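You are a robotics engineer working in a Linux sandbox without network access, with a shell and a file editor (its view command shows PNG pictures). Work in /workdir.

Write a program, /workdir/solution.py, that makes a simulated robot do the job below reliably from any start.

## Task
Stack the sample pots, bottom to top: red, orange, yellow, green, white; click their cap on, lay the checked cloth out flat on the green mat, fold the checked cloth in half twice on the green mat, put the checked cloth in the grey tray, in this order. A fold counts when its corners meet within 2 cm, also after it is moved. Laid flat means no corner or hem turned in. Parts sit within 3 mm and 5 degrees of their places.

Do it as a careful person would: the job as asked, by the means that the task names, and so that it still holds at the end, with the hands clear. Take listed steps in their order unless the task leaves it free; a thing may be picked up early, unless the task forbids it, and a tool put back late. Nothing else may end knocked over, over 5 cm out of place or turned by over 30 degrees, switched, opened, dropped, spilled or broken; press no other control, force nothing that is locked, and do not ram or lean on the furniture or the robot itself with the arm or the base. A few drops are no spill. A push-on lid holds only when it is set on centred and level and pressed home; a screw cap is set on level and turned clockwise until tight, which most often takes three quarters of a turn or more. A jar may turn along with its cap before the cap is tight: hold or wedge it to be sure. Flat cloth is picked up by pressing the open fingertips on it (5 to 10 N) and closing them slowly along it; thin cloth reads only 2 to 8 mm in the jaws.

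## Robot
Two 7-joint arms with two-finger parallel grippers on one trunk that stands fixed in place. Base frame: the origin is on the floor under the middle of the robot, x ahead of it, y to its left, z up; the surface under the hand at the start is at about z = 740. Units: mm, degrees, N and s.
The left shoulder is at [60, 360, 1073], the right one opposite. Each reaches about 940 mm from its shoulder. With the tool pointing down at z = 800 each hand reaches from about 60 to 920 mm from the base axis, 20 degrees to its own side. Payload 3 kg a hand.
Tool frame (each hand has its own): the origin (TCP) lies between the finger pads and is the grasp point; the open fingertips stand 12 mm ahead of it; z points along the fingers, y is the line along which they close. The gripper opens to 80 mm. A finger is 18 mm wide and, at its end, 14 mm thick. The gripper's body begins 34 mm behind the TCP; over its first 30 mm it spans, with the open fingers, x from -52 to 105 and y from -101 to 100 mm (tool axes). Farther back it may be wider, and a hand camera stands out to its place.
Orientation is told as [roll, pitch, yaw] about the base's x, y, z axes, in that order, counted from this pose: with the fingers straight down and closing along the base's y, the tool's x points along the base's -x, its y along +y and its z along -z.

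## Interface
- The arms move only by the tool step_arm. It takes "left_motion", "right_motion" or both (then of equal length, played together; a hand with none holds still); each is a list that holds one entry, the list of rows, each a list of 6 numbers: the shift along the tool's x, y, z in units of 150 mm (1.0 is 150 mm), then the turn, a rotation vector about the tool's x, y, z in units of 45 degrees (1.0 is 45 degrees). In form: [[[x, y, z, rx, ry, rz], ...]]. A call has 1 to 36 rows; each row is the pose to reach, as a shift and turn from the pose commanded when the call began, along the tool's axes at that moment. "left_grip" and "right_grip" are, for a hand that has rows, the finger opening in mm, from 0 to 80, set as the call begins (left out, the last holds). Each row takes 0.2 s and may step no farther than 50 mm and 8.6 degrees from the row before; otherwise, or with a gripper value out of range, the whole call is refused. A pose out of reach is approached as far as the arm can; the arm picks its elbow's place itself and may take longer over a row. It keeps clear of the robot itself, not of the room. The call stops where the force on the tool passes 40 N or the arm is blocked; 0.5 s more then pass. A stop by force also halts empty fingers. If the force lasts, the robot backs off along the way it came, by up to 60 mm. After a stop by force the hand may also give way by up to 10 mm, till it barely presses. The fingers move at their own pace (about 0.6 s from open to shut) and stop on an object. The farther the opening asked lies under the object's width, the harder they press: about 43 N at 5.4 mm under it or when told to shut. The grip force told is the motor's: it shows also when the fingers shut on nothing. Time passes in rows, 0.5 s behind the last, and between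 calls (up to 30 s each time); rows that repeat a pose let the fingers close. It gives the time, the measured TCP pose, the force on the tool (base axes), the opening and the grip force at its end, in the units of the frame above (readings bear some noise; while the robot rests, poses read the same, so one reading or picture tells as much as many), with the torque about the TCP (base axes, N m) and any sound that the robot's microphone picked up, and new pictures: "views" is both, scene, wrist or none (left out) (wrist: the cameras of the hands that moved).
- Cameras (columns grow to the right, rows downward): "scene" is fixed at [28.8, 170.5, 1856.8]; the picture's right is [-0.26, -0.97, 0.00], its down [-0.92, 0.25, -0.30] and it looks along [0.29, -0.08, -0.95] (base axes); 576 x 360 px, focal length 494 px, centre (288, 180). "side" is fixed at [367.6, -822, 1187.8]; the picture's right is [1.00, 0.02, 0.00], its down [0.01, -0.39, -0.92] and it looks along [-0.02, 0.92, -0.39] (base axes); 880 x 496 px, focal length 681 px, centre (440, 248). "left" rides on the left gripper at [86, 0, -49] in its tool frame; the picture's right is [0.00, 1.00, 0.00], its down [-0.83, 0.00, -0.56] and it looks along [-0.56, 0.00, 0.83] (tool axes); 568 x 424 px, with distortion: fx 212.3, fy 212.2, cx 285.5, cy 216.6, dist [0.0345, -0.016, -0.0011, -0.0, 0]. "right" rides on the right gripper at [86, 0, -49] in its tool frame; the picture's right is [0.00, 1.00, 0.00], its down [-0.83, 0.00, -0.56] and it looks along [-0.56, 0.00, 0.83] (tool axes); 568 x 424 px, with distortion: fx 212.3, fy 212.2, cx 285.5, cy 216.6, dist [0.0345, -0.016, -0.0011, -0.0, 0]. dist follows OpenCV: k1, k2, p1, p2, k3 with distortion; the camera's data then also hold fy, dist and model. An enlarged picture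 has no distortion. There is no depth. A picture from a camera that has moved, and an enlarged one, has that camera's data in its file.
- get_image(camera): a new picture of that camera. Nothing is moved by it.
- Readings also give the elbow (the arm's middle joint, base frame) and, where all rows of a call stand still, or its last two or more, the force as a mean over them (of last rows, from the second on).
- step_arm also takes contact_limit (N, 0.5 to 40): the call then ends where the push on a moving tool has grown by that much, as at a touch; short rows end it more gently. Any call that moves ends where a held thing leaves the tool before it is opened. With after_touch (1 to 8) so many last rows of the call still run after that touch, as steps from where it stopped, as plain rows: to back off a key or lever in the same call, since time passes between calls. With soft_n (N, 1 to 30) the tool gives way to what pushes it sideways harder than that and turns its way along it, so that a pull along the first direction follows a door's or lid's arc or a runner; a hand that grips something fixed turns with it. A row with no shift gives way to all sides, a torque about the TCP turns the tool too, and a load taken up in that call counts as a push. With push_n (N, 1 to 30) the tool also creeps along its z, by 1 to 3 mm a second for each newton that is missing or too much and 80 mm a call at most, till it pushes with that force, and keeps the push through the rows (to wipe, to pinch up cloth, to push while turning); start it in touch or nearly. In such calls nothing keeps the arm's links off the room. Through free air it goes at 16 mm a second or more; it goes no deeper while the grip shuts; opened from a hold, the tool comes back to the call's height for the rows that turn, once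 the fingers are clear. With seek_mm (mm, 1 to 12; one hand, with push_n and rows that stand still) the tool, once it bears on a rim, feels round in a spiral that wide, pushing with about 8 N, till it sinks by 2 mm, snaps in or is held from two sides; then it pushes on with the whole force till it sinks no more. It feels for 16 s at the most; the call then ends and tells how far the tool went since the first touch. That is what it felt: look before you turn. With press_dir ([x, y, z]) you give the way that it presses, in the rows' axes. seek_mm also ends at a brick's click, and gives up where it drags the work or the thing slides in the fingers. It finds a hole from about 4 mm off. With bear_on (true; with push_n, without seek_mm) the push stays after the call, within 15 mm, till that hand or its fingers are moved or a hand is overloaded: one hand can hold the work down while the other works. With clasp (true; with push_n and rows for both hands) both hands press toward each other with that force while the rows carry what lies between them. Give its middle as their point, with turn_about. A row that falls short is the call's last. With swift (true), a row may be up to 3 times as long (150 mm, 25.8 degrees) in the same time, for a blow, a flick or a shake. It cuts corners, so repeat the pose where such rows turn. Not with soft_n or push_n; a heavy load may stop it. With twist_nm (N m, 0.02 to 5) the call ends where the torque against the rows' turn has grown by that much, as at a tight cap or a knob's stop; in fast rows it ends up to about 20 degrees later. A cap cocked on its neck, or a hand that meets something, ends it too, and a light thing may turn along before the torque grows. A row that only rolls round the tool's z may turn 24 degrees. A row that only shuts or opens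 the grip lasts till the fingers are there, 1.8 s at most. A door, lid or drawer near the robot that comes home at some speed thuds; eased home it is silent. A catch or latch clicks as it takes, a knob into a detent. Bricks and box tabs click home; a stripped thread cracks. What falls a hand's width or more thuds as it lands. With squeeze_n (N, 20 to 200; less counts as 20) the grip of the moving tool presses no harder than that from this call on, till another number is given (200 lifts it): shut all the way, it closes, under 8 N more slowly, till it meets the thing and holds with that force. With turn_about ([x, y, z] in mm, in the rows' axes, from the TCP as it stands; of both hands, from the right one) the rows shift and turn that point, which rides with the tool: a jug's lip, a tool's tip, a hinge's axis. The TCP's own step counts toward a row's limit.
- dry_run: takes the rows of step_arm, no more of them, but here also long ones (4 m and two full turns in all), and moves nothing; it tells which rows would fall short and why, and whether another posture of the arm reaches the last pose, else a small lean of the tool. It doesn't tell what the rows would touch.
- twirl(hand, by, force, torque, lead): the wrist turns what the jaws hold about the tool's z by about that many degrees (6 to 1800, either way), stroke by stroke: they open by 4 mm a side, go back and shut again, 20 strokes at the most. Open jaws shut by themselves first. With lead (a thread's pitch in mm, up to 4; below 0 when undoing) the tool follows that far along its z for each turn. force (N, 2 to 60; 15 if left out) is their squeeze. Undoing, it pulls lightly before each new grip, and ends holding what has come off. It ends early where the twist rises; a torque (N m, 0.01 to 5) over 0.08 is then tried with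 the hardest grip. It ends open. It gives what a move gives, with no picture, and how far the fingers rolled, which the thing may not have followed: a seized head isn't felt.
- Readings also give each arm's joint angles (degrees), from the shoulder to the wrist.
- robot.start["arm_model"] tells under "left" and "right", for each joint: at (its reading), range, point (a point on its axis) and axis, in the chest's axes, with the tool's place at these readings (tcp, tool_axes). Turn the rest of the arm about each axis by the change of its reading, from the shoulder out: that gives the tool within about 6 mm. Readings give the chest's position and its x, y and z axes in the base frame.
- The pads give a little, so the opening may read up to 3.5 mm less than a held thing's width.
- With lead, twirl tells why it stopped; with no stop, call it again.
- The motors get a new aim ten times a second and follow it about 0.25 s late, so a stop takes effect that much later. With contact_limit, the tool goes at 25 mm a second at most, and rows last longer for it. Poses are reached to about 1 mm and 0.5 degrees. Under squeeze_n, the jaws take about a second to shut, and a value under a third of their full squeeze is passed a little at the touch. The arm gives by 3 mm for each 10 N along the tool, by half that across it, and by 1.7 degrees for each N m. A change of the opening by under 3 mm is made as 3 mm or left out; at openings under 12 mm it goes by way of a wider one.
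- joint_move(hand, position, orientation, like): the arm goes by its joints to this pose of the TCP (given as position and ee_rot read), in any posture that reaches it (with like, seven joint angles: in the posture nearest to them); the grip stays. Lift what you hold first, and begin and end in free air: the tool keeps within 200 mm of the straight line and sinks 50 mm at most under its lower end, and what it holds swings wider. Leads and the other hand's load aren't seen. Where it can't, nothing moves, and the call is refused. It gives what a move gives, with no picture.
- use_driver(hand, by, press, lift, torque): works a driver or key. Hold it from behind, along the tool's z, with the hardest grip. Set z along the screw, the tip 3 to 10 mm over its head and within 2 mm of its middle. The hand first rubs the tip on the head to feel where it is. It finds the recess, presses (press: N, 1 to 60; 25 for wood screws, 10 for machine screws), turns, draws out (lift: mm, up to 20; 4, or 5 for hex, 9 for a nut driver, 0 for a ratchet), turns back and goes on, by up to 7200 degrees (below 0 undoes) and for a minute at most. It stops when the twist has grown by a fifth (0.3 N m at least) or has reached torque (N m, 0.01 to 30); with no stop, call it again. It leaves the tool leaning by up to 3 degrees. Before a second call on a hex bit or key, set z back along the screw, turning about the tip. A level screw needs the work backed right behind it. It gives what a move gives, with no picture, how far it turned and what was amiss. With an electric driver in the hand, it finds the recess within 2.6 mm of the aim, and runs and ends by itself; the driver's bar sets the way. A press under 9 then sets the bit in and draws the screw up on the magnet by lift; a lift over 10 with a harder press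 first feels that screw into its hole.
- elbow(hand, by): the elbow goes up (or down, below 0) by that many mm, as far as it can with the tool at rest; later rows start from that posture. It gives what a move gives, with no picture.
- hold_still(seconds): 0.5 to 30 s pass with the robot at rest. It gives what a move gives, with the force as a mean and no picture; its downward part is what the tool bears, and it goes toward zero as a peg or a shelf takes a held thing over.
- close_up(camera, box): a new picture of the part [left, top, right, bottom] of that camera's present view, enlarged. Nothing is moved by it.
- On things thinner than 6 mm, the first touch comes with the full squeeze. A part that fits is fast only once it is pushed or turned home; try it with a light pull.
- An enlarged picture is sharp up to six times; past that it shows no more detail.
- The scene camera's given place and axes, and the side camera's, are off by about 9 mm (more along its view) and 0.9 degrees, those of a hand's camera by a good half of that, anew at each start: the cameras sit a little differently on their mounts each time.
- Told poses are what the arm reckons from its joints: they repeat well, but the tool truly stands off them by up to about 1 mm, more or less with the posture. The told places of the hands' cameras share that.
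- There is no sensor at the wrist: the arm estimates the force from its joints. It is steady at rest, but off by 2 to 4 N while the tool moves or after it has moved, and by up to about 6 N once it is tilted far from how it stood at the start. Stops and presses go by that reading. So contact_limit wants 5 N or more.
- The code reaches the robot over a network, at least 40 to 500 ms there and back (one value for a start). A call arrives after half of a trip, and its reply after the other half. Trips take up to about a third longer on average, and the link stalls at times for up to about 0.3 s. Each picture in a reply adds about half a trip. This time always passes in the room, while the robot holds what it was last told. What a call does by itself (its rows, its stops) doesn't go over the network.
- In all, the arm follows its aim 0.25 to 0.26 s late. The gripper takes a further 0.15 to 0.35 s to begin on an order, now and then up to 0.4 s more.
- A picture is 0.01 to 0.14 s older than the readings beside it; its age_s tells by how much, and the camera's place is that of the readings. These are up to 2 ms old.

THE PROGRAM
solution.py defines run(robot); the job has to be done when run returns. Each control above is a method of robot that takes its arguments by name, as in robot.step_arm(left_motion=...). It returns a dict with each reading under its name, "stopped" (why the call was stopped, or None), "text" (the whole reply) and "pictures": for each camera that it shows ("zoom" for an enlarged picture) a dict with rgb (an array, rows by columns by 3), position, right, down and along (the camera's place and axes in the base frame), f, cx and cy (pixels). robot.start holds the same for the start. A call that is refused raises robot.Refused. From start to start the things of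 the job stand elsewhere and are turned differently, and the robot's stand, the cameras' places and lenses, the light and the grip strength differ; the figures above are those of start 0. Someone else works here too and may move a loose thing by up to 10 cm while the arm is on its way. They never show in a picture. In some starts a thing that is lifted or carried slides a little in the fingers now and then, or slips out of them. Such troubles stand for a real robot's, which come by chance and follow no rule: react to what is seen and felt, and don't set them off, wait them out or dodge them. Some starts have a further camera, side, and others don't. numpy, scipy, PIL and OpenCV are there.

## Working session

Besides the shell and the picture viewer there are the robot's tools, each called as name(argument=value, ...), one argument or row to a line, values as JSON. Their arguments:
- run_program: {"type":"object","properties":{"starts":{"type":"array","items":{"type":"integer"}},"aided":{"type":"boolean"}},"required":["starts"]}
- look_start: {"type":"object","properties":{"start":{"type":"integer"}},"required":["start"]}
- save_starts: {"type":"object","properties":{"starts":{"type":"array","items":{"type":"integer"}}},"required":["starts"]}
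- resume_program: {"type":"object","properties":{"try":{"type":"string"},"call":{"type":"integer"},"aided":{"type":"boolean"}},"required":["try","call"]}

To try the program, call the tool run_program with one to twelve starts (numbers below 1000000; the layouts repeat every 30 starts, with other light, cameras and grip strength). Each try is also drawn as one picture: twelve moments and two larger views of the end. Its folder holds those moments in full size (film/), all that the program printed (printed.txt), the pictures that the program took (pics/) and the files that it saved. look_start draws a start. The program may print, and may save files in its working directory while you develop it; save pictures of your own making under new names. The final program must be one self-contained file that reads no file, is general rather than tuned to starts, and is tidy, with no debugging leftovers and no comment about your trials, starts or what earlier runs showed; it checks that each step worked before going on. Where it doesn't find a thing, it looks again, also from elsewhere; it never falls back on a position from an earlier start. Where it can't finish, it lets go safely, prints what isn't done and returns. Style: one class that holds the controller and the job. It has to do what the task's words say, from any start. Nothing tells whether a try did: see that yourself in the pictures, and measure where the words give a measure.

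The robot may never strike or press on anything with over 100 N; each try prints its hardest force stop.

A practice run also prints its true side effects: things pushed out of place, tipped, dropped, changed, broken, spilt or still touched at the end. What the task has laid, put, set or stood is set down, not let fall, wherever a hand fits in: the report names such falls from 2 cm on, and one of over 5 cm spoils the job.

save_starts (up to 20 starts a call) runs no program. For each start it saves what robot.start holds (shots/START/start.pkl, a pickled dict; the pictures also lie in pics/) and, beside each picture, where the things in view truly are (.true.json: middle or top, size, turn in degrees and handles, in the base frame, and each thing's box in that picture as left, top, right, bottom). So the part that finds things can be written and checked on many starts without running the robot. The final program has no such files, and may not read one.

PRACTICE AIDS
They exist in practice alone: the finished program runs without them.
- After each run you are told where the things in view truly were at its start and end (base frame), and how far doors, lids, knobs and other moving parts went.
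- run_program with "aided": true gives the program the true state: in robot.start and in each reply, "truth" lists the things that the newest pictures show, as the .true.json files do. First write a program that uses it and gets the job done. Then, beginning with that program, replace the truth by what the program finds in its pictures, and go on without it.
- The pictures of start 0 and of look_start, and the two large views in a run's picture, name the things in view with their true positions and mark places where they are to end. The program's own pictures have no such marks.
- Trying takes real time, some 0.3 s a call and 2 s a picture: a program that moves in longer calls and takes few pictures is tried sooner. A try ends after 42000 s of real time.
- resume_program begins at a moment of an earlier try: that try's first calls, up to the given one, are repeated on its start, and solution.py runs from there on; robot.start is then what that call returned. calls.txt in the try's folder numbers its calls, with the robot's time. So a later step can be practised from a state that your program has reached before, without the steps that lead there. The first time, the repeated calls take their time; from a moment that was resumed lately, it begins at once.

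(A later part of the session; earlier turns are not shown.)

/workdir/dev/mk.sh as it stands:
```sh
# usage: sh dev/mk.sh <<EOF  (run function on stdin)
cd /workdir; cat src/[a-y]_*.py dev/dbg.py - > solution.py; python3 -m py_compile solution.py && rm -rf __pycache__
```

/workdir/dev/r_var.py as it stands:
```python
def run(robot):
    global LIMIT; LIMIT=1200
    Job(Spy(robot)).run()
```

```bash
cd /workdir && cat dev/dbg.py && head -60 runs/062_start128/log.txt 2>/dev/null | cut -c1-220; ls runs/062_start128; cat dev/lg.sh
```

```text
# ---- development only
import builtins, pickle, time, re, traceback, sys
np.set_printoptions(precision=1,suppress=True,linewidth=200)
def log(*a):
    with open('log.txt','a') as f: builtins.print(*a,file=f)
class Spy:
    def __init__(s,r):
        s.r=r; s.start=r.start; s.Refused=r.Refused; s.truth={}; s.n=0; s.t=0; s.note(r.start)
    def note(s,o):
        for t in o.get('truth') or []: s.truth[t['name']+('_top' if 'top' in t else '')]=t
    def cloth(s):
        t=s.truth.get('checked cloth')
        if not t: return ''
        c=np.array(t['own_corners']); d=sorted(int(np.linalg.norm(c[i]-c[k])) for i in range(4) for k in range(i))
        return f"{c.astype(int).tolist()} {t['lies_open']} top{t['top_z']:.0f} d{d}"
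    def __getattr__(s,name):
        def f(**k):
            o=getattr(s.r,name)(**k); s.n+=1; s.note(o)
            fr=sys._getframe(1); names=[]
            while fr and len(names)<2:
                if fr.f_code.co_name not in('move','travel','set_grip','<dictcomp>','<listcomp>','w'): names.append(fr.f_code.co_name)
                fr=fr.f_back
            if 'left_position' in o and name!='dry_run':
                s.t=o['time_s']
                hs=[h for h in HANDS if h+'_motion' in k or k.get('hand')==h]
                ex=[l for l in o['text'].split('\n') if not l.startswith(('left_','right_','time_s','chest','left joints','right joints'))]
                ex=re.sub(r'the force on the tool changed by as much.*|; the commanded pose is now the measured one|\(the readings are from after the stop\)|approached as far as the arm can|stops so far[^N]*N','',' '.join(ex))
                log(f"#{s.n} {o['time_s']} {'<'.join(names)}",*[f"{h[0]}{np.array(o[h+'_position'])} {np.array(o[h+'_ee_rot'])} F{o[h+'_force'][2]} o{o[h+"_opening"]} g{o[h+"_gripper_force"]:.0f} j3={o[h+'_joint angles'][2]:.0f}" for h in hs],ex)
            return o
        return f
def keep(job,name,obj):
    pickle.dump((obj,dict(job.robot.truth),job.mat,{h:job.pose(h) for h in HANDS}),open(f'{job.robot.n:03d}_{name}.pkl','wb'))
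_picture=Job.picture
def picture(self,hand,box=None):
    p=_picture(self,hand,box); self.first=getattr(self,"first",None) or p; keep(self,sys._getframe(1).f_code.co_name,p); return p
Job.picture=picture
def shot(j,name,p,half,cam='side'):
    pic=j.robot.start['pictures'].get(cam) if 'pictures' in j.robot.start else None
    if pic is None:
        try: pic=list(j.robot.get_image(camera=cam)['pictures'].values())[0]; j.robot.start.setdefault('pictures',{})[cam]=pic
        except Exception: return
    (u,v),_=project(pic,p); r=half*pic['f']/((p-pic['position'])@np.array(pic['along'])); hh,ww=pic['rgb'].shape[:2]
    o=j.robot.close_up(camera=cam,box=[int(max(0,u-r)),int(max(0,v-r)),int(min(ww,u+r)),int(min(hh,v+r))])
    cv2.imwrite(f'{j.robot.n:03d}_{name}.png',list(o['pictures'].values())[0]['rgb'][...,::-1]); log('shot',name,j.robot.cloth())
def jaws(j,name,h,box=(225,190,345,290)):
    o=j.robot.close_up(camera=h,box=list(box)); cv2.imwrite(f'{j.robot.n:03d}_{name}.png',o['pictures']['zoom']['rgb'][...,::-1])
def peek(j,name):
    if j.robot.truth:
        h=min(HANDS,key=lambda h:j.place(h)[2]); o=j.robot.get_image(camera=h); cv2.imwrite(f'{j.robot.n:03d}_{name}.png',o['pictures'][h]['rgb'][...,::-1]); log('peek',name,j.place(h).astype(int),j.robot.cloth())

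def spy_on(name,before=None,after=None):
    f=getattr(Job,name)
    def w(self,*a,**k):
        if before: before(self,*a,**k)
        r=f(self,*a,**k)
        if after: after(self,r,*a,**k)
        return r
    setattr(Job,name,w)
def tell(j,cloth,tag='cloth'):
    if cloth is None: log(tag,0,'none',j.robot.cloth())
    else: log(tag, round(len(cloth)/LONG/SHORT,3), sides_of(cloth).T.ravel().astype(int), round(len(cloth)/sides_of(cloth).mean(0).prod(),3), [int(d[0]) for d in dents_of(cloth)[:3]], j.robot.cloth())
for n in 'take_two_corners fling_by_corners smooth drag fold_lengthwise fold_across put_in_tray take_from_tray fold_cloth'.split():
    spy_on(n,lambda j,*a,n=n,**k:log('DO',n))
spy_on('lay_by_hem',lambda j,hem,way=-1:log('DO','lay' if way<0 else 'flip'))
spy_on('see_cloth',after=lambda j,r,*a:tell(j,r[1]))
spy_on('cloth_in_tray',after=lambda j,r:tell(j,r,'intray'))
spy_on('stretch',after=lambda j,r,*a:log('span',r))
spy_on('edge_shift',after=lambda j,r,h,e,i:log('edge',h,round(r@i,1)))
spy_on('lower_part',after=lambda j,r,*a:log('short',round(r,1)))
spy_on('sight',after=lambda j,r,n,top,a:log('sight',n,r[0]-top,round(r[1],1)))
spy_on('click_cap',after=lambda j,r,*a:log('click',r))
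spy_on('check_tray',after=lambda j,r:log('DONE' if r else 'REDO',j.robot.t))
spy_on('get_bearings',after=lambda j,r:log('STATE',f"j.mat=np.array({j.mat.round(2).tolist()}); j.mount={{h:np.array(v) for h,v in { {h:v.round(3).tolist() for h,v in j.mount.items()} }.items()}}"))
spy_on('locate_tray',after=lambda j,r:log('STATE',f"j.tray=(np.array({j.tray[0].round(1).tolist()}),{j.tray[1]},TRAY)"))
LIMIT=1e9
def overdue(j):
    if j.robot.t>LIMIT: raise GiveUp('practice time is over')
spy_on('tend_cloth',overdue)
Setback.__init__=lambda s,m:(log('SETBACK',m),Exception.__init__(s,m))[1]
GiveUp.__init__=lambda s,m:(log('GIVEUP',m),Exception.__init__(s,m))[1]
spy_on('overview',after=lambda j,r:r is not None and j.folds==2 and j.holds_cloth('right') and log('trail',apart(r,j.place('right')).max().round(1),j.place('right')))
#1 2.6 get_bearings<run l[ 579.5  301.1 1129.6] [ 0.3 24.   0.2] F1.6 o80.0 g0 j3=13 r[ 499.5 -329.4 1080.7] [ 0.2 -0.2  0. ] F1.9 o80.0 g0 j3=-10 
#3 5.1 get_bearings<run l[ 611.8  341.6 1000.6] [-0.2 30.1  0. ] F1.9 o80.0 g0 j3=10 
#5 8.9 get_bearings<run l[571.7 401.3 900.2] [-0.2  0.1 70.2] F2.0 o80.0 g0 j3=0 
#7 12.4 get_bearings<run l[571.4 341.3 900.1] [0.  0.1 0. ] F1.2 o80.0 g0 j3=9 
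#9 16.5 get_bearings<run l[571.8 310.8 900.4] [ -0.2  -0.1 -90. ] F0.0 o80.0 g0 j3=19 
#11 20.7 park<get_bearings l[ 491.6  591.  1050.4] [-0.2 -0.2  0.1] F1.0 o80.0 g0 j3=2 
#12 24.1 get_bearings<run r[472.  121.2 980.3] [-0.1 25.2 40.1] F0.8 o80.0 g0 j3=11 
#14 28.0 get_bearings<run r[441.4 141.6 900.5] [  0.   -0.1 120.3] F-0.4 o80.0 g0 j3=24 
#16 33.4 get_bearings<run r[471.5 141.  900.3] [ -0.2   0.1 -30. ] F0.5 o80.0 g0 j3=-2 
#18 37.2 park<get_bearings r[ 471.3 -138.8 1050.1] [-0.2  0.2 -0.1] F-0.3 o80.0 g0 j3=-11 
STATE j.mat=np.array([495.18, 344.33, 740.0]); j.mount={h:np.array(v) for h,v in {'left': [0.411, 3.625, 0.645, -0.197, 0.09, 0.155], 'right': [3.191, -0.487, -5.011, 0.083, -0.421, -0.325]}.items()}
#19 39.9 survey<locate_tray r[ 655.6  -95.4 1039.4] [-0.2 28.1 -0.2] F0.2 o80.0 g0 j3=-12 
STATE j.tray=(np.array([573.2, -93.7, 770.0]),0,TRAY)
#21 44.2 survey<locate_parts r[ 476.2  -74.9 1040.2] [-0.2 28.1 -0.2] F-0.2 o80.0 g0 j3=-10 
#23 47.2 sight<add_part r[449.3  17.2 850.5] [-0.1  0.   0.2] F0.4 o80.0 g0 j3=-8 
sight red [-0.3  0.7  0. ] 0.2
#25 50.7 take_part<add_part r[398.9  18.4 798. ] [ 0.  -0.1  0.2] F1.1 o64.0 g0 j3=-5 
#26 53.1 take_part<add_part r[398.1  18.5 772. ] [ 0.  -0.1  0.2] F0.4 o64.0 g0 j3=-4 
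#27 55.7 take_part<add_part r[398.   18.5 772.1] [ 0.  -0.1  0.2] F0.0 o51.8 g35 j3=-4 
#28 57.5 take_part<add_part r[397.9  18.5 824.7] [ 0.  -0.1  0.2] F-0.8 o51.8 g34 j3=-6 
#29 60.0 carry_part<add_part r[555.1 -99.9 824.4] [ -0.2   0.3 -32.3] F1.0 o0.0 g26 j3=-14 stopped in row 8 (right hand): the held thing left the tool
SETBACK stopped in row 8 (right hand): the held thing left the tool; the commanded pose is now the measured one
#30 62.2 release_part<set_aside r[ 555.2 -100.   824.5] [ -0.2   0.2 -32.3] F0.3 o66.5 g0 j3=-14 
#31 63.8 release_part<set_aside r[ 554.6 -100.1  874.6] [ -0.2   0.2 -32.3] F1.0 o66.5 g0 j3=-16 
#32 66.5 survey<locate_parts r[ 474.9  -75.3 1040.7] [-0.1 27.8  0.1] F0.4 o80.0 g0 j3=-13 
#34 69.7 survey<locate_parts r[ 654.8 -115.2 1040.4] [ 0.1 28.   0.1] F2.7 o80.0 g0 j3=-16 
#36 73.3 survey<locate_parts r[ 455.   123.9 1040. ] [-0.1 27.9 -0.1] F0.2 o80.0 g0 j3=-9 
#38 76.8 survey<locate_parts r[ 394.9 -145.3 1039.7] [ 0.2 27.9  0. ] F-1.0 o80.0 g0 j3=-16 
#40 80.8 survey<locate_parts r[ 705.7 -146.  1039.8] [ 0.1 27.8  0.1] F0.8 o80.0 g0 j3=-14 right hand out of reach, : row 9 (row 9: the arm is stretched; short by 10.0 mm and 0.0 degrees)
SETBACK not all loose pots were found
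#42 83.6 release_part<set_aside r[ 705.5 -146.1 1039.7] [ 0.1 27.9  0. ] F1.3 o66.0 g0 j3=-14 
#43 84.8 release_part<set_aside r[ 703.2 -147.6 1047. ] [ 0. 28.  0.] F0.2 o66.0 g0 j3=-15 right hand out of reach, : row 1 (row 1: the arm is stretched; short by 9.0 mm and 0.0 degrees)
#44 88.1 survey<locate_parts r[ 475.2  -75.1 1040.1] [ 0.  27.8 -0.1] F0.5 o80.0 g0 j3=-18 
#46 91.2 survey<locate_parts r[ 654.9 -115.2 1040.5] [ 0.1 28.   0.1] F-0.8 o80.0 g0 j3=-18 
#48 94.7 survey<locate_parts r[ 455.1  124.6 1040.3] [-0.1 27.9 -0.1] F0.1 o80.0 g0 j3=-11 
#50 98.2 survey<locate_parts r[ 395.3 -145.1 1039.6] [ 0.3 27.9  0. ] F0.2 o80.0 g0 j3=-17 
#52 102.2 survey<locate_parts r[ 704.6 -145.  1040.4] [ 0.  27.9  0. ] F-1.3 o80.0 g0 j3=-19 right hand out of reach, : row 9 (row 9: the arm is stretched; short by 10.0 mm and 0.0 degrees)
SETBACK not all loose pots were found
#54 104.8 release_part<set_aside r[ 704.7 -145.  1040.5] [ 0.1 27.9  0. ] F-0.4 o66.0 g0 j3=-19 
#55 106.0 release_part<set_aside r[ 703.1 -145.4 1047.7] [ 0.1 27.9  0. ] F-0.2 o66.0 g0 j3=-19 right hand out of reach, : row 1 (row 1: the arm is stretched; short by 9.0 mm and 0.0 degrees)
#56 109.3 survey<locate_parts r[ 474.1  -76.3 1040. ] [ 0.  27.8  0. ] F1.0 o80.0 g0 j3=-22 
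#58 112.5 survey<locate_parts r[ 655.3 -116.3 1039.9] [ 0. 28.  0.] F-0.3 o80.0 g0 j3=-24 
#60 116.1 survey<locate_parts r[ 454.3  123.5 1040.3] [-0.1 27.9  0. ] F0.3 o80.0 g0 j3=-17 
#62 120.3 survey<locate_parts r[ 395.  -145.3 1040. ] [ 0. 28.  0.] F0.1 o80.0 g0 j3=-22 
#64 124.4 survey<locate_parts r[ 704.5 -145.6 1039.7] [ 0.  28.   0.1] F0.5 o80.0 g0 j3=-20 right hand out of reach, : row 9 (row 9: the arm is stretched; short by 11.0 mm and 0.0 degrees)
SETBACK not all loose pots were found
#66 127.2 release_part<set_aside r[ 704.4 -145.2 1040.1] [ 0.  28.   0.1] F0.4 o66.0 g0 j3=-20 
#67 129.2 release_part<set_aside r[ 702.4 -146.6 1047.9] [ 0.  27.9  0.2] F0.0 o66.0 g0 j3=-17 right hand out of reach, : row 1 (row 1: the arm is stretched; short by 9.0 mm and 0.0 degrees)
#68 133.3 survey<locate_parts r[ 475.2  -75.6 1040.1] [-0.1 28.   0.1] F1.4 o80.0 g0 j3=-22 
#70 137.2 survey<locate_parts r[ 654.9 -115.9 1040.7] [-0.1 28.   0.1] F0.6 o80.0 g0 j3=-22 
#72 140.8 survey<locate_parts r[ 454.8  124.7 1039.6] [-0.3 27.9  0. ] F-0.2 o80.0 g0 j3=-15 
#74 144.1 survey<locate_parts r[ 394.6 -145.8 1040.1] [ 0.1 28.   0.1] F-0.2 o80.0 g0 j3=-21 
#76 148.2 survey<locate_parts r[ 704.4 -145.9 1040.2] [-0.2 28.   0.1] F-1.2 o80.0 g0 j3=-21 right hand out of reach, : row 9 (row 9: the arm is stretched; short by 10.0 mm and 0.0 degrees)
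SETBACK not all loose pots were found
#78 151.0 release_part<set_aside r[ 704.2 -145.7 1040.6] [-0.1 28.   0.1] F-1.4 o66.0 g0 j3=-21 
#79 152.4 release_part<set_aside r[ 702.5 -146.7 1047.8] [-0.2 28.   0.1] F-0.6 o66.0 g0 j3=-21 right hand out of reach, : row 1 (row 1: the arm is stretched; short by 9.0 mm and 0.0 degrees)
#80 156.4 survey<locate_parts r[ 476.6  -75.1 1039.5] [-0.1 28.   0. ] F0.1 o80.0 g0 j3=-24 
#82 160.1 survey<locate_parts r[ 655.2 -115.3 1039.7] [ 0.  27.9 -0.4] F-0.4 o80.0 g0 j3=-26 
#84 163.8 survey<locate_parts r[ 456.3  125.1 1040.6] [-0.2 27.9 -0.5] F0.6 o80.0 g0 j3=-19 
#86 167.9 survey<locate_parts r[ 396.  -143.7 1040.2] [ 0.  28.  -0.4] F-0.2 o80.0 g0 j3=-29 
002_get_bearings.pkl
004_get_bearings.pkl
006_get_bearings.pkl
008_get_bearings.pkl
010_get_bearings.pkl
013_get_bearings.pkl
015_get_bearings.pkl
017_get_bearings.pkl
020_locate_tray.pkl
022_locate_parts.pkl
024_sight.pkl
033_locate_parts.pkl
035_locate_parts.pkl
037_locate_parts.pkl
039_locate_parts.pkl
041_locate_parts.pkl
045_locate_parts.pkl
047_locate_parts.pkl
049_locate_parts.pkl
051_locate_parts.pkl
053_locate_parts.pkl
057_locate_parts.pkl
059_locate_parts.pkl
061_locate_parts.pkl
063_locate_parts.pkl
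065_locate_parts.pkl
069_locate_parts.pkl
071_locate_parts.pkl
073_locate_parts.pkl
075_locate_parts.pkl
077_locate_parts.pkl
081_locate_parts.pkl
083_locate_parts.pkl
085_locate_parts.pkl
087_locate_parts.pkl
089_locate_parts.pkl
093_locate_parts.pkl
095_locate_parts.pkl
097_locate_parts.pkl
099_locate_parts.pkl
101_locate_parts.pkl
105_locate_parts.pkl
107_locate_parts.pkl
109_locate_parts.pkl
111_locate_parts.pkl
113_locate_parts.pkl
117_locate_parts.pkl
119_locate_parts.pkl
121_locate_parts.pkl
123_locate_parts.pkl
125_locate_parts.pkl
129_locate_parts.pkl
131_locate_parts.pkl
133_locate_parts.pkl
135_locate_parts.pkl
137_locate_parts.pkl
141_locate_parts.pkl
143_locate_parts.pkl
145_locate_parts.pkl
147_locate_parts.pkl
149_locate_parts.pkl
153_locate_parts.pkl
155_locate_parts.pkl
157_locate_parts.pkl
159_locate_parts.pkl
161_locate_parts.pkl
165_locate_parts.pkl
167_locate_parts.pkl
169_locate_parts.pkl
171_locate_parts.pkl
173_locate_parts.pkl
177_locate_parts.pkl
179_locate_parts.pkl
181_locate_parts.pkl
183_locate_parts.pkl
185_locate_parts.pkl
189_locate_parts.pkl
191_locate_parts.pkl
193_locate_parts.pkl
195_locate_parts.pkl
197_locate_parts.pkl
201_locate_parts.pkl
203_locate_parts.pkl
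205_locate_parts.pkl
207_locate_parts.pkl
209_locate_parts.pkl
213_locate_parts.pkl
215_locate_parts.pkl
217_locate_parts.pkl
219_locate_parts.pkl
221_locate_parts.pkl
225_locate_parts.pkl
227_locate_parts.pkl
229_locate_parts.pkl
231_locate_parts.pkl
233_locate_parts.pkl
calls.txt
film
film.png
log.txt
pics
printed.txt
solution.py
# usage: lg.sh dir from to
awk -v a=$2 -v b=$3 '/^#/{n=substr($1,2)+0} n>=a&&n<=b' $1/log.txt | sed -E 's/([0-9])\.[0-9]? *([] ])/\1\2/1; s/([0-9]\.[0-9]{2})[0-9]+/\1/g; s/ +/ /g; s/<[a-z_]+//; s/ j3=[-0-9]+//g' | python3 -c "
import sys,re
for l in sys.stdin: print(re.sub(r'\[[^\[\]]*\]',lambda m:re.sub(r'\.\d*','',m.group(0)),l.rstrip())[:190])"
```

View /workdir/runs/062_start128/film.png

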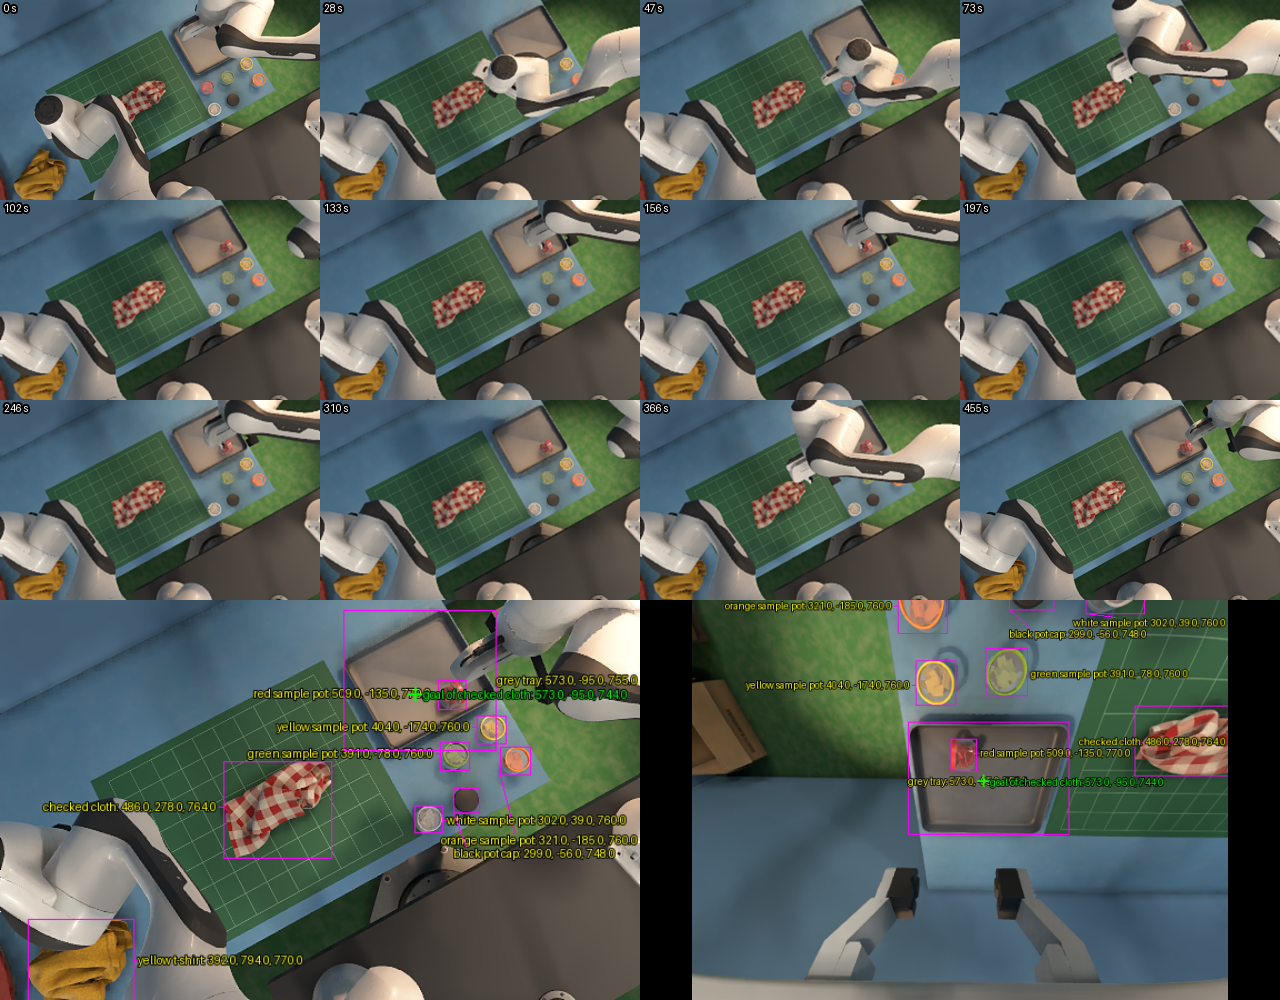

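```bash
cd /workdir && sed -i "s/lambda j,r,n,top,a:log('sight'/lambda j,r,n,top,a,**k:log('sight'/" dev/dbg.py && sh dev/mk.sh < dev/r_var.py && grep -l "take_part" runs/*/log.txt | wc -l; grep -H "left the tool" runs/*/log.txt | grep "#" | cut -c1-210; grep -B3 -A3 SETBACK runs/062_start130/log.txt | cut -c1-200; for d in runs/*; do [ -f $d/log.txt ] && echo -n "$(grep -c 'carry_part<add' $d/log.txt) "; done | tr ' ' '\n' | awk '{s+=$1} END{print s}'
```

```text
56
runs/024_start11/log.txt:#32 48.2 run<<module> r[ 415.2 -116.   825.4] [ 0.1 -0.3  0.1] F1.0 o16.2 j3=-12 stopped in row 2 (right hand): the held thing left the tool
runs/028_start3/log.txt:#247 497.2 pinch<spread l[426.7 353.8 755.8] [ -1.7  20.2 -68.7] F2.0 o12.9 g0 j3=-6  stopped in row 1 (left hand): the held thing left the tool
runs/031_start3/log.txt:#90 172.4 pinch<take_far_hem l[620.6 332.6 755.7] [ 1.5 14.8 73.1] F0.5 o14.1 g0 j3=-7 r[519.9   2.5 755.4] [  -1.6   15.2 -107.4] F1.6 o14.1 g0 j3=-64 stopped in row 1 (left hand): the 
runs/032_start0/log.txt:#106 199.6 pinch<lay_flat l[631.5 494.5 755.8] [ 1.4 15.1 90.3] F1.6 o13.9 g0 j3=-13 r[596.5 155.2 755.4] [  -1.5   15.1 -105.1] F2.6 o10.6 g1 j3=-53 stopped in row 1 (left hand): the he
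runs/032_start18/log.txt:#108 205.2 pinch<lay_flat l[635.1 511.5 755.8] [ 1.7 14.9 91.1] F0.9 o11.2 g1 j3=-10 r[595.5 165.4 826.3] [ 1.3 14.5 61.7] F0.5 o13.9 g0 j3=-3 stopped in row 1 (left hand): the held thi
runs/032_start18/log.txt:#206 395.5 pinch<spread l[459.7 364.3 756.7] [ -1.5  25.  -55. ] F0.0 o18.9 g0 j3=-10 stopped in row 1 (left hand): the held thing left the tool
runs/032_start7/log.txt:#215 475.3 stretch<fling l[ 379.7  550.6 1180. ] [-0.2 15.3 90.2] F1.5 o1.9 g40 j3=5 r[ 379.4  125.  1179.4] [ -0.1  15.1 -89.9] F-2.1 o0.0 g14 j3=-106 stopped in row 22 (right hand): th
runs/038_start1/log.txt:#282 638.6 pinch<put_in_tray r[566.5  38.3 756.6] [ 3.5 -0.5  0. ] F2.1 o14.3 g1 j3=-24  stopped in row 1 (right hand): the held thing left the tool
runs/038_start13/log.txt:#263 593.2 pinch<put_in_tray r[559.9  82.9 757.9] [ 3.5 -0.5  4.2] F3.7 o19.3 g1 j3=13 stopped in row 1 (right hand): the held thing left the tool
runs/038_start17/log.txt:#301 608.2 pinch<put_in_tray r[569.2 -10.2 756.2] [ 3.5 -0.4  0.3] F1.1 o14.1 g0 j3=-28  stopped in row 1 (right hand): the held thing left the tool
runs/038_start18/log.txt:#229 428.1 pinch<put_in_tray r[458.   76.5 757.5] [  3.7  -0.2 -40. ] F4.1 o17.2 g1 j3=7 stopped in row 1 (right hand): the held thing left the tool
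runs/038_start3/log.txt:#84 152.7 fling<fling_by_hem l[ 381.2  417.4 1179.2] [ 0.  14.8 89.9] F-0.1 o3.0 g2 j3=-8 r[ 379.4   47.  1179.5] [  0.1  15.  -90. ] F-0.6 o0.0 g18 j3=-118 stopped in row 9 (right hand)
runs/038_start3/log.txt:#480 918.6 pinch<put_in_tray r[570.6 -26.2 755.3] [ 3.9 -0.3 -0.2] F1.6 o20.5 g0 j3=-13  stopped in row 1 (right hand): the held thing left the tool
runs/038_start8/log.txt:#219 426.2 pinch<put_in_tray r[566.3 111.2 754.7] [ 3.4 -0.4 -1.8] F1.6 o23.9 g1 j3=11 stopped in row 1 (right hand): the held thing left the tool
runs/038_start8/log.txt:#221 429.2 pinch<put_in_tray r[566.9 111.5 755.2] [ 3.3 -0.2 -1.6] F1.2 o13.7 g1 j3=11 stopped in row 1 (right hand): the held thing left the tool
runs/041_start8/log.txt:#101 433.4 press<drag l[545.9 393.1 757.2] [-0.1  7.9  0.6] F3.5 o68.8 g0 j3=7 stopped in row 1 (left hand): the held thing left the tool
runs/041_start8/log.txt:#116 462.2 pinch<pinch r[573.8  90.6 755.2] [3.5 0.3 0.9] F0.5 o13.7 g1 j3=-8 stopped in row 1 (right hand): the held thing left the tool
runs/043_start8/log.txt:#16 463.3 pinch<run l[570.2 254.  756.9] [-0.3  0.1  0.4] F2.1 o12.5 g2 j3=7 stopped in row 1 (left hand): the held thing left the tool
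runs/047_start8/log.txt:#19 470.3 run<<module> r[574.  133.8 754.8] [ 2.9 -0.2  0.8] F1.0 o20.9 g1 j3=-8 stopped in row 1 (right hand): the held thing left the tool
runs/048_start8/log.txt:#20 472.8 run<<module> r[573.1 175.5 754.9] [2.8 0.1 0.6] F1.0 o4.9 g35 j3=-8 stopped in row 1 (right hand): the held thing left the tool
runs/049_start8/log.txt:#9 458.4 run<<module> r[573.9 117.2 754.1] [2.2 0.2 0.5] F0.7 o65.7 g0 j3=-8 stopped in row 1 (right hand): the held thing left the tool
runs/050_start8/log.txt:#10 460.5 run<<module> r[573.9 121.8 754.2] [2.4 0.1 0.8] F1.3 o61.6 g1 j3=-8 stopped in row 1 (right hand): the held thing left the tool
runs/051_start8/log.txt:#10 459.9 run<<module> r[574.2 121.2 754. ] [2.4 0.2 0.6] F1.4 o61.9 g0 j3=-8 stopped in row 1 (right hand): the held thing left the tool
runs/052_start30/log.txt:#607 1107.2 gather<pinch l[666.9 446.5 755.8] [ 1.6 14.8 92. ] F2.2 o11.2 g0 j3=-15 r[673.8  99.  755.4] [ -1.6  15.2 -86.9] F0.7 o13.8 g0 j3=8 stopped in row 1 (right hand): the held t
runs/052_start38/log.txt:#370 643.7 carry<stretch l[577.  429.3 864.6] [ 0.6 14.8 87.5] F-1.4 o0.0 g19 j3=-15 r[551.6 101.  864.2] [ -0.6  15.1 -81. ] F-1.7 o2.3 g24 j3=123 stopped in row 5 (left hand): the hel
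runs/052_start40/log.txt:#301 533.3 carry<take_two_corners l[ 583.1  213.7 1293.3] [ 0.2  0.  20.1] F-0.3 o0.0 g16 j3=21 stopped in row 21 (left hand): the held thing left the tool
runs/052_start45/log.txt:#78 131.0 take_part<add_part r[ 390.1 -213.3  824.4] [ 0.   0.1 -0.2] F0.0 o41.9 g0 j3=17 stopped in row 4 (right hand): the held thing left the tool
runs/053_start62/log.txt:#194 343.1 gather<pinch l[560.7 127.3 754.3] [ 2.6 -0.3 -1.3] F1.2 o10.8 g29 j3=-6 stopped in row 1 (left hand): the held thing left the tool
runs/053_start79/log.txt:#40 69.0 gather<pinch l[427.9 439.4 758. ] [  1.7  25.1 135.2] F1.5 o10.8 g1 j3=8 stopped in row 1 (left hand): the held thing left the tool
runs/059_start77/log.txt:#58 544.0 carry<stretch l[543.1 400.4 941.1] [-0.5 14.7 84.1] F0.4 o1.9 g36 j3=-2 r[541.7 136.8 941.2] [13.4  0.9  0.4] F-1.9 o0.0 g27 j3=42 stopped in row 16 (right hand): the held thi
runs/060_start100/log.txt:#70 122.5 take_part<add_part r[ 394.8 -326.5  823.8] [  0.   -0.4 -30. ] F-2.1 o16.5 g0 j3=1 stopped in row 4 (right hand): the held thing left the tool
runs/060_start90/log.txt:#96 207.2 carry_part<add_part r[ 475.8 -121.2  824.1] [  0.3   0.1 -25.7] F0.7 o0.0 g28 j3=12 stopped in row 7 (right hand): the held thing left the tool
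runs/060_start90/log.txt:#332 731.3 gather<pinch l[563.3 125.4 754.4] [4.3 0.  0.5] F2.0 o11.0 g3 j3=-1 stopped in row 1 (left hand): the held thing left the tool
runs/060_start93/log.txt:#416 777.2 stretch<fling_by_corners l[ 418.3  405.8 1180.1] [-0.1 15.  90.2] F-1.2 o0.5 g0 j3=-15 r[ 420.3   78.3 1179.3] [15.2  0.  -0.2] F-0.8 o2.6 g21 j3=38 stopped in row 10 (left h
runs/060_start95/log.txt:#113 196.1 carry_part<add_part r[ 408.6 -156.6  809.5] [ -0.1   0.1 -13.1] F-0.4 o0.0 g15 j3=13 stopped in row 3 (right hand): the held thing left the tool
runs/060_start95/log.txt:#154 261.9 gather<pinch l[484.3 443.4 757.7] [  1.4  24.9 134.2] F2.4 o11.2 g21 j3=12 stopped in row 1 (left hand): the held thing left the tool
runs/060_start96/log.txt:#84 159.4 take_part<add_part r[412.5 -86.2 823.3] [-0.1 -0.1  0.2] F0.1 o41.2 g0 j3=13 stopped in row 4 (right hand): the held thing left the tool
runs/060_start97/log.txt:#61 108.9 carry_part<add_part r[ 530.7 -121.2  823.3] [  0.   0. -16.] F-1.5 o0.0 g15 j3=-2 stopped in row 7 (right hand): the held thing left the tool
runs/060_start98/log.txt:#94 186.6 take_part<add_part r[302.2  37.9 823.7] [ 0.1 -0.1  0.1] F-2.2 o20.8 g0 j3=12 stopped in row 4 (right hand): the held thing left the tool
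runs/060_start98/log.txt:#242 487.5 carry<stretch l[591.5 398.  824.4] [-2.1  1.9 -9.7] F1.0 o2.9 g21 j3=9 r[377.1 197.7 791.3] [  4.5  13.6 -45.4] F-1.0 o0.0 g17 j3=11  stopped in row 3 (right hand): the held 
runs/061_start103/log.txt:#28 49.8 take_part<add_part r[399.5 -21.6 824.3] [ 0.1  0.  -0.1] F1.3 o0.0 g16 j3=-8 stopped in row 4 (right hand): the held thing left the tool
runs/061_start105/log.txt:#460 784.8 gather<pinch l[501.2 271.9 758.2] [ 1.7 24.8 48.4] F1.1 o13.3 g0 j3=-14 stopped in row 1 (left hand): the held thing left the tool
runs/061_start105/log.txt:#545 935.5 gather<pinch r[467.5 139.6 761.2] [  1.5  14.9 -68.7] F2.8 o12.5 g1 j3=12  stopped in row 1 (right hand): the held thing left the tool
runs/061_start105/log.txt:#575 984.6 carry<stretch l[524.  377.9 981.5] [-0.6 14.9 89.7] F1.3 o0.0 g15 j3=-6 r[523.5 107.2 983.6] [14.9 -0.5  0.1] F-0.8 o2.0 g20 j3=32  stopped in row 10 (left hand): the held t
runs/061_start109/log.txt:#195 402.0 carry<stretch l[527.7 437.5 925.6] [ 0.2 16.4 84.9] F0.7 o2.2 g23 j3=17 r[515.2 198.  928. ] [15.2  0.2 -0.4] F-0.2 o0.0 g13 j3=17  stopped in row 11 (right hand): the held 
runs/061_start120/log.txt:#178 281.7 gather<pinch r[445.5  68.2 757.9] [ 1.4 14.8 -0.5] F3.6 o13.4 g0 j3=24 stopped in row 1 (right hand): the held thing left the tool
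runs/061_start120/log.txt:#316 532.2 carry<stretch l[534.8 377.6 931.1] [ 0.5 16.2 85.4] F0.0 o0.0 g32 j3=7 r[521.  133.8 934.3] [14.8 -0.1  0.2] F-1.5 o2.0 g18 j3=26  stopped in row 11 (left hand): the held th
runs/061_start121/log.txt:#95 160.3 take_part<add_part r[303.4 -26.1 822.5] [  0.3   0.2 -29.9] F1.9 o0.0 g25 j3=26 stopped in row 4 (right hand): the held thing left the tool
runs/061_start121/log.txt:#261 452.5 gather<pinch r[392.1 192.1 756.3] [  1.8  15.  -59.8] F1.4 o12.0 g0 j3=12 stopped in row 1 (right hand): the held thing left the tool
runs/062_start128/log.txt:#29 60.0 carry_part<add_part r[555.1 -99.9 824.4] [ -0.2   0.3 -32.3] F1.0 o0.0 g26 j3=-14 stopped in row 8 (right hand): the held thing left the tool
runs/062_start130/log.txt:#37 69.5 take_part<add_part r[ 353.2 -180.3  823.9] [0.  0.1 0. ] F-0.5 o0.0 g15 j3=-3 stopped in row 4 (right hand): the held thing left the tool
#25 46.5 take_part<add_part r[ 380.3 -110.8  797.6] [-0.1  0.   0. ] F0.4 o64.0 g0 j3=2 
#26 48.9 take_part<add_part r[ 380.3 -110.4  771.8] [-0.1  0.   0.1] F0.6 o64.0 g0 j3=1 
#27 51.1 take_part<add_part r[ 380.3 -110.4  771.8] [-0.1  0.   0.1] F0.7 o0.0 g26 j3=1 
SETBACK the red part is not in the jaws
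#28 53.3 release_part<set_aside r[ 380.3 -110.4  771.8] [-0.1  0.   0.1] F0.8 o65.5 g0 j3=1 
#29 54.9 release_part<set_aside r[ 379.8 -111.   822.5] [-0.1  0.   0.1] F-1.1 o65.5 g0 j3=3 
#30 57.6 survey<locate_parts r[ 475.4 -223.1 1040.6] [ 0.2 28.   0.1] F0.5 o79.4 g0 j3=-14 
--
#35 65.4 take_part<add_part r[ 353.5 -179.7  772.1] [0.1 0.  0.1] F1.9 o63.5 g0 j3=-0 
#36 67.6 take_part<add_part r[ 353.2 -179.8  772. ] [0.1 0.  0.1] F1.7 o52.1 g37 j3=-0 
#37 69.5 take_part<add_part r[ 353.2 -180.3  823.9] [0.  0.1 0. ] F-0.5 o0.0 g15 j3=-3 stopped in row 4 (right hand): the held thing left the tool
SETBACK stopped in row 4 (right hand): the held thing left the tool; the commanded pose is now the measured one
#38 71.6 release_part<set_aside r[ 353.3 -180.2  824. ] [0.1 0.1 0. ] F-0.8 o65.9 g0 j3=-3 
#39 73.1 release_part<set_aside r[ 353.  -180.4  873.8] [0.  0.1 0. ] F-1.5 o65.9 g0 j3=-3 
#40 75.6 survey<locate_parts r[ 475.9 -223.9 1040.4] [ 0.3 28.3  0.3] F0.9 o80.0 g0 j3=-14 
286
```

run_program(
  starts=[123,124],
  aided=true,
)

```text
start 123: the program ran to its end; ended at 1253 s after 635 calls; force stops 0; side effects: none; picture: runs/063_start123/film.png
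truly, at the start (base frame, mm): red sample pot middle [404.0, -155.0, 760.0], turned -146.0 degrees; orange sample pot middle [307.0, -307.0, 760.0], turned 158.0 degrees; yellow sample pot middle [388.0, -306.0, 760.0], turned -86.0 degrees; green sample pot middle [391.0, -233.0, 760.0], turned -90.0 degrees; white sample pot middle [314.0, -147.0, 760.0], turned 46.0 degrees; black pot cap middle [311.0, -230.0, 748.0], turned 179.0 degrees; checked cloth middle [459.0, 93.0, 766.0], its own corners [[442.0, 54.0, 741.0], [490.0, -5.0, 743.0], [411.0, 74.0, 766.0], [412.0, 249.0, 741.0]], 16% lying open; green mat top [498.0, 195.0, 740.0], turned -90.0 degrees; grey tray top [573.0, -245.0, 744.0], turned -90.0 degrees; grey tray middle [573.0, -245.0, 755.0], turned -90.0 degrees
truly, at the end (base frame, mm): red sample pot middle [752.0, -318.0, 760.0], turned 134.0 degrees; orange sample pot middle [751.0, -318.0, 794.0], turned 152.0 degrees; yellow sample pot middle [751.0, -318.0, 828.0], turned -92.0 degrees; green sample pot middle [752.0, -317.0, 862.0], turned -140.0 degrees; white sample pot middle [751.0, -317.0, 896.0], turned 30.0 degrees; black pot cap middle [751.0, -317.0, 919.0], turned 129.0 degrees; checked cloth middle [558.0, -244.0, 748.0], its own corners [[473.0, -148.0, 769.0], [463.0, -153.0, 763.0], [485.0, -170.0, 751.0], [470.0, -167.0, 760.0]], 26% lying open; green mat top [498.0, 195.0, 740.0], turned -90.0 degrees; grey tray top [573.0, -245.0, 744.0], turned -90.0 degrees; grey tray middle [573.0, -245.0, 755.0], turned -90.0 degrees; yellow t-shirt middle [392.0, 644.0, 770.0], its own corners (two of the hem, then the upper outer ends) [[314.0, 665.0, 742.0], [380.0, 616.0, 744.0], [379.0, 559.0, 741.0], [337.0, 734.0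, 741.0]], the middle of its top edge [490.0, 620.0, 749.0], 17% lying open

start 124: the program ran to its end; ended at 1212 s after 648 calls; force stops 0; side effects: none; picture: runs/063_start124/film.png
truly, at the start (base frame, mm): red sample pot middle [393.0, -17.0, 760.0], turned -90.0 degrees; orange sample pot middle [301.0, -220.0, 760.0], turned -89.0 degrees; yellow sample pot middle [399.0, -243.0, 760.0], turned -93.0 degrees; green sample pot middle [400.0, -159.0, 760.0], turned -92.0 degrees; white sample pot middle [317.0, -58.0, 760.0], turned -88.0 degrees; black pot cap middle [308.0, -146.0, 748.0], turned -6.0 degrees; checked cloth middle [466.0, 302.0, 764.0], its own corners [[439.0, 266.0, 741.0], [498.0, 190.0, 741.0], [420.0, 298.0, 790.0], [443.0, 476.0, 741.0]], 18% lying open; green mat top [498.0, 295.0, 740.0], turned -90.0 degrees; grey tray top [573.0, -145.0, 744.0], turned -90.0 degrees; grey tray middle [573.0, -145.0, 755.0], turned -90.0 degrees; yellow t-shirt middle [392.0, 744.0, 770.0], its own corners (two of the hem, then the upper outer ends) [[314.0, 765.0, 742.0], [380.0, 716.0, 744.0], [379.0, 659.0, 741.0], [337.0, 834.0, 741.0]], the middle of its top edge [490.0, 720.0, 749.0], 17% lying open
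truly, at the end (base frame, mm): red sample pot middle [752.0, -217.0, 760.0], turned -140.0 degrees; orange sample pot middle [753.0, -216.0, 794.0], turned -140.0 degrees; yellow sample pot middle [753.0, -217.0, 828.0], turned -114.0 degrees; green sample pot middle [753.0, -216.0, 862.0], turned -143.0 degrees; white sample pot middle [753.0, -216.0, 896.0], turned -138.0 degrees; black pot cap middle [753.0, -216.0, 919.0], turned -57.0 degrees; checked cloth middle [532.0, 255.0, 742.0], its own corners [[699.0, 463.0, 750.0], [379.0, 427.0, 741.0], [365.0, 54.0, 755.0], [700.0, 69.0, 747.0]], 98% lying open; green mat top [498.0, 295.0, 740.0], turned -90.0 degrees; grey tray top [573.0, -145.0, 744.0], turned -90.0 degrees; grey tray middle [573.0, -145.0, 755.0], turned -90.0 degrees; yellow t-shirt middle [392.0, 744.0, 770.0], its own corners (two of the hem, then the upper outer ends) [[314.0, 765.0, 742.0], [380.0, 716.0, 744.0], [379.0, 659.0, 741.0], [337.0, 834.0, 741.0]], the middle of its top edge [490.0, 720.0, 749.0], 17% lying open
Stopped, because practice time is over. Not done: laying out and folding the cloth, and putting it in the tray.
```

```bash
cd /workdir && python3 dev/ev.py runs/063*; python3 dev/fd.py runs/063*; grep -H -E "^click|^trail|^edge right|DONE|REDO" runs/063*/log.txt | grep -E "click|trail|DONE|REDO" ; cat dev/fd.py dev/ev.py
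```

```text
063_start123 |#130 (16) fl cast#136 (40) (56) (56) sp457 (60) fl sp406 (53) fl cast#220 #237! the cloth slipped out of a hand (48) fl cast#247 (42) (40) (38) (42) sp480 (51) fl sp315 (85) fl sp351 (72) fl sp481 (45) fl cast#378 (42) (32) (36) (35) sp480 (53) fl sp380 #459! the cloth slipped out of a hand (57) lay#472 sp368 (98) s (98) FOLD1#508 (50 m12,17) s s (50 m11,17) FOLD2#549 (26 m35) dr (26 m34) s (26 m29) PUT#596 (21 m28) (26 m30) #629DONE 1246.3
063_start124 #42! the orange part is not in the jaws |#139 (18) fl cast#145 (41) sp479 (53) fl sp389 (93) lay#208 sp369 (99) FOLD1#235 (51 m8,11) s s (51 m5,11) FOLD2#274 (27 m31) dr (28 m32) fl cast#316 (32) (27) (26) sp364 (63) fl sp328 (70) fl sp483 (39) fl sp295 (64) fl cast#436 (42) (36) (35) (37) sp481 (52) fl sp317 (87) fl sp354 (78) fl sp482 (50) fl cast#564 (38) (51) (49) sp372 (69) lay#618 sp369 #644GIVEUP practice time is over
063_start123
   flat #508 [[350, 428, 750], [694, 442, 741], [704, 38, 748], [357, 30, 752]] 1.02 [419 414 355 357] 0.996 [7, 7, 6]
   #538 fold_len L2-L1 [ 7  7 14] L3-L4 [-8  8  4] 0.517 [425 423 178 178] 0.991 [5, 3, 3]
   #549 smooth L2-L1 [ 6  7 15] L3-L4 [-8  8  3] 0.517 [424 423 178 178] 0.992 [6, 3, 3]
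   #581 fold_acr L1 [334 444 744] [ 6  6 14] [  5 -12   9] [ 25 -21   2] 0.27 [214 218 180 183] 0.993 [4, 4, 3]
   #589 drag L1 [316 123 744] [ 5  6 14] [  3 -12   9] [ 22 -21   2] 0.274 [218 222 182 179] 0.996 [9, 3, 2]
   #596 smooth L1 [316 124 743] [ 5  6 13] [  2 -13   9] [ 23 -16   4] 0.275 [218 222 182 179] 0.997 [8, 4, 2]
   #620 put_in_t L1 [364   2 743] [ 5  6 14] [  1 -13   9] [ 19 -17   4] 0.238 [203 218 186 180] 0.891 [40, 18, 13]
   #629 put_in_t L1 [ 463 -153  763] [10  5  6] [  7 -14  -3] [ 22 -17 -12] 0.402 [265 266 213 241] 0.965 [20, 18, 14]
   #629 put_in_t L1 [ 463 -153  763] [10  5  6] [  7 -14  -3] [ 22 -17 -12] 0.211 [218 221 186 181] 0.758 [12, 10, 9]
063_start124
   flat #235 [[345, 465, 741], [698, 473, 753], [699, 66, 744], [354, 59, 742]] 1.028 [417 418 357 356] 0.999 [8, 8, 3]
   #263 fold_len L2-L1 [-4 -5 10] L3-L4 [ 6 -1  6] 0.519 [426 412 182 181] 0.985 [6, 5, 4]
   #274 smooth L2-L1 [-4 -5 10] L3-L4 [3 0 5] 0.519 [426 410 182 181] 0.987 [6, 6, 3]
   #303 fold_acr L1 [331 485 741] [-5 -5 10] [ -9 -23   5] [-10 -28  11] 0.283 [216 218 193 188] 0.988 [11, 4, 3]
   #311 drag L1 [322 230 741] [-5 -5  9] [-10 -23   5] [-12 -28  11] 0.295 [224 224 192 195] 0.983 [14, 9, 5]
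runs/063_start123/log.txt:click True
runs/063_start123/log.txt:trail 174.4 [ 465.4 -140.4  836.1]
runs/063_start123/log.txt:DONE 1246.3
runs/063_start124/log.txt:click True
import sys,re,numpy as np
# corner offsets relative to the lowest layer, after folds
for d in sys.argv[1:]:
    act=''; order=None; n=''
    print(d[5:])
    prev=None
    for l in open(d+'/log.txt'):
        if l.startswith('#'): n=l.split()[0]
        if l.startswith('DO '):
            act=l.split()[1]
            if act=='F2': print('  ',l.strip())
            if act=='fold_lengthwise':
                c=prev; m=c.mean(0); k={(int(np.sign(p[0]-m[0])),int(np.sign(p[1]-m[1]))):i for i,p in enumerate(c)}
                order=[k[-1,1],k[1,1],k[1,-1],k[-1,-1]]
                print('   flat',n,c[order].tolist(),pm)
            if act in('fling_by_corners','lay','flip'): order=None
        if l.startswith(('cloth','intray')):
            m=re.search(r'(\[\[.*\]\])',l)
            if not m: continue
            prev=np.array(eval(m.group(1))); pm=' '.join(l.split('[[')[0].split()[1:])
            if order:
                c=prev[order]
                if np.linalg.norm(c[0]-c[3])>200: print('  ',n,act[:8],'L2-L1',c[1]-c[0],'L3-L4',c[2]-c[3],pm)
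                else: print('  ',n,act[:8],'L1',c[0],*(c[1:]-c[0]),pm)
import sys,re
short=dict(take_two_corners='cast',fling_by_corners='fl',smooth='s',drag='dr',fold_lengthwise='FOLD1',fold_across='FOLD2',put_in_tray='PUT',take_from_tray='FETCH',fold_cloth='|')
for d in sys.argv[1:]:
    out=[]; n=''; last=''
    for l in open(d+'/log.txt'):
        l=l.rstrip()
        if l.startswith('#'):
            n=l.split()[0]; f=l.split()[2].split('<')[0]
            for k,t in ((r'limit at (\d+)','F'),('left the tool','LEFT'),('blocked','BLK'),('meet','MEET'),('thud','THUD')):
                m=re.search(k,l)
                if m and not(t=='LEFT' and f=='gather'): out.append(f'{n}{f}:{t}{m.group(1) if m.groups() else ""}')
        elif l.startswith('span'): out.append('sp%d'%float(l.split()[1]))
        elif l.startswith('DO '):
            k=l.split()[1]; out.append(short.get(k,k)+(n if k not in('smooth','drag','fling_by_corners') else ''))
        elif l.startswith('cloth'):
            m=re.search(r'\]\] ([\d.]+).* d(\[.*\])',l)
            if m:
                D=eval(m.group(2)); ex=f' m{D[5]}' if D[5]<70 else f' m{D[0]},{D[1]}' if D[1]<50 and D[2]>350 else ''
                out.append(f'({int(100*float(m.group(1)))}{ex})')
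            else: out.append(f'({int(100*float(l.split()[1]))})')
        elif re.match('SETBACK|DONE|REDO|GIVE',l): out.append(n+l[:50].replace('SETBACK','!'))
    print(d[5:],' '.join(out))
```

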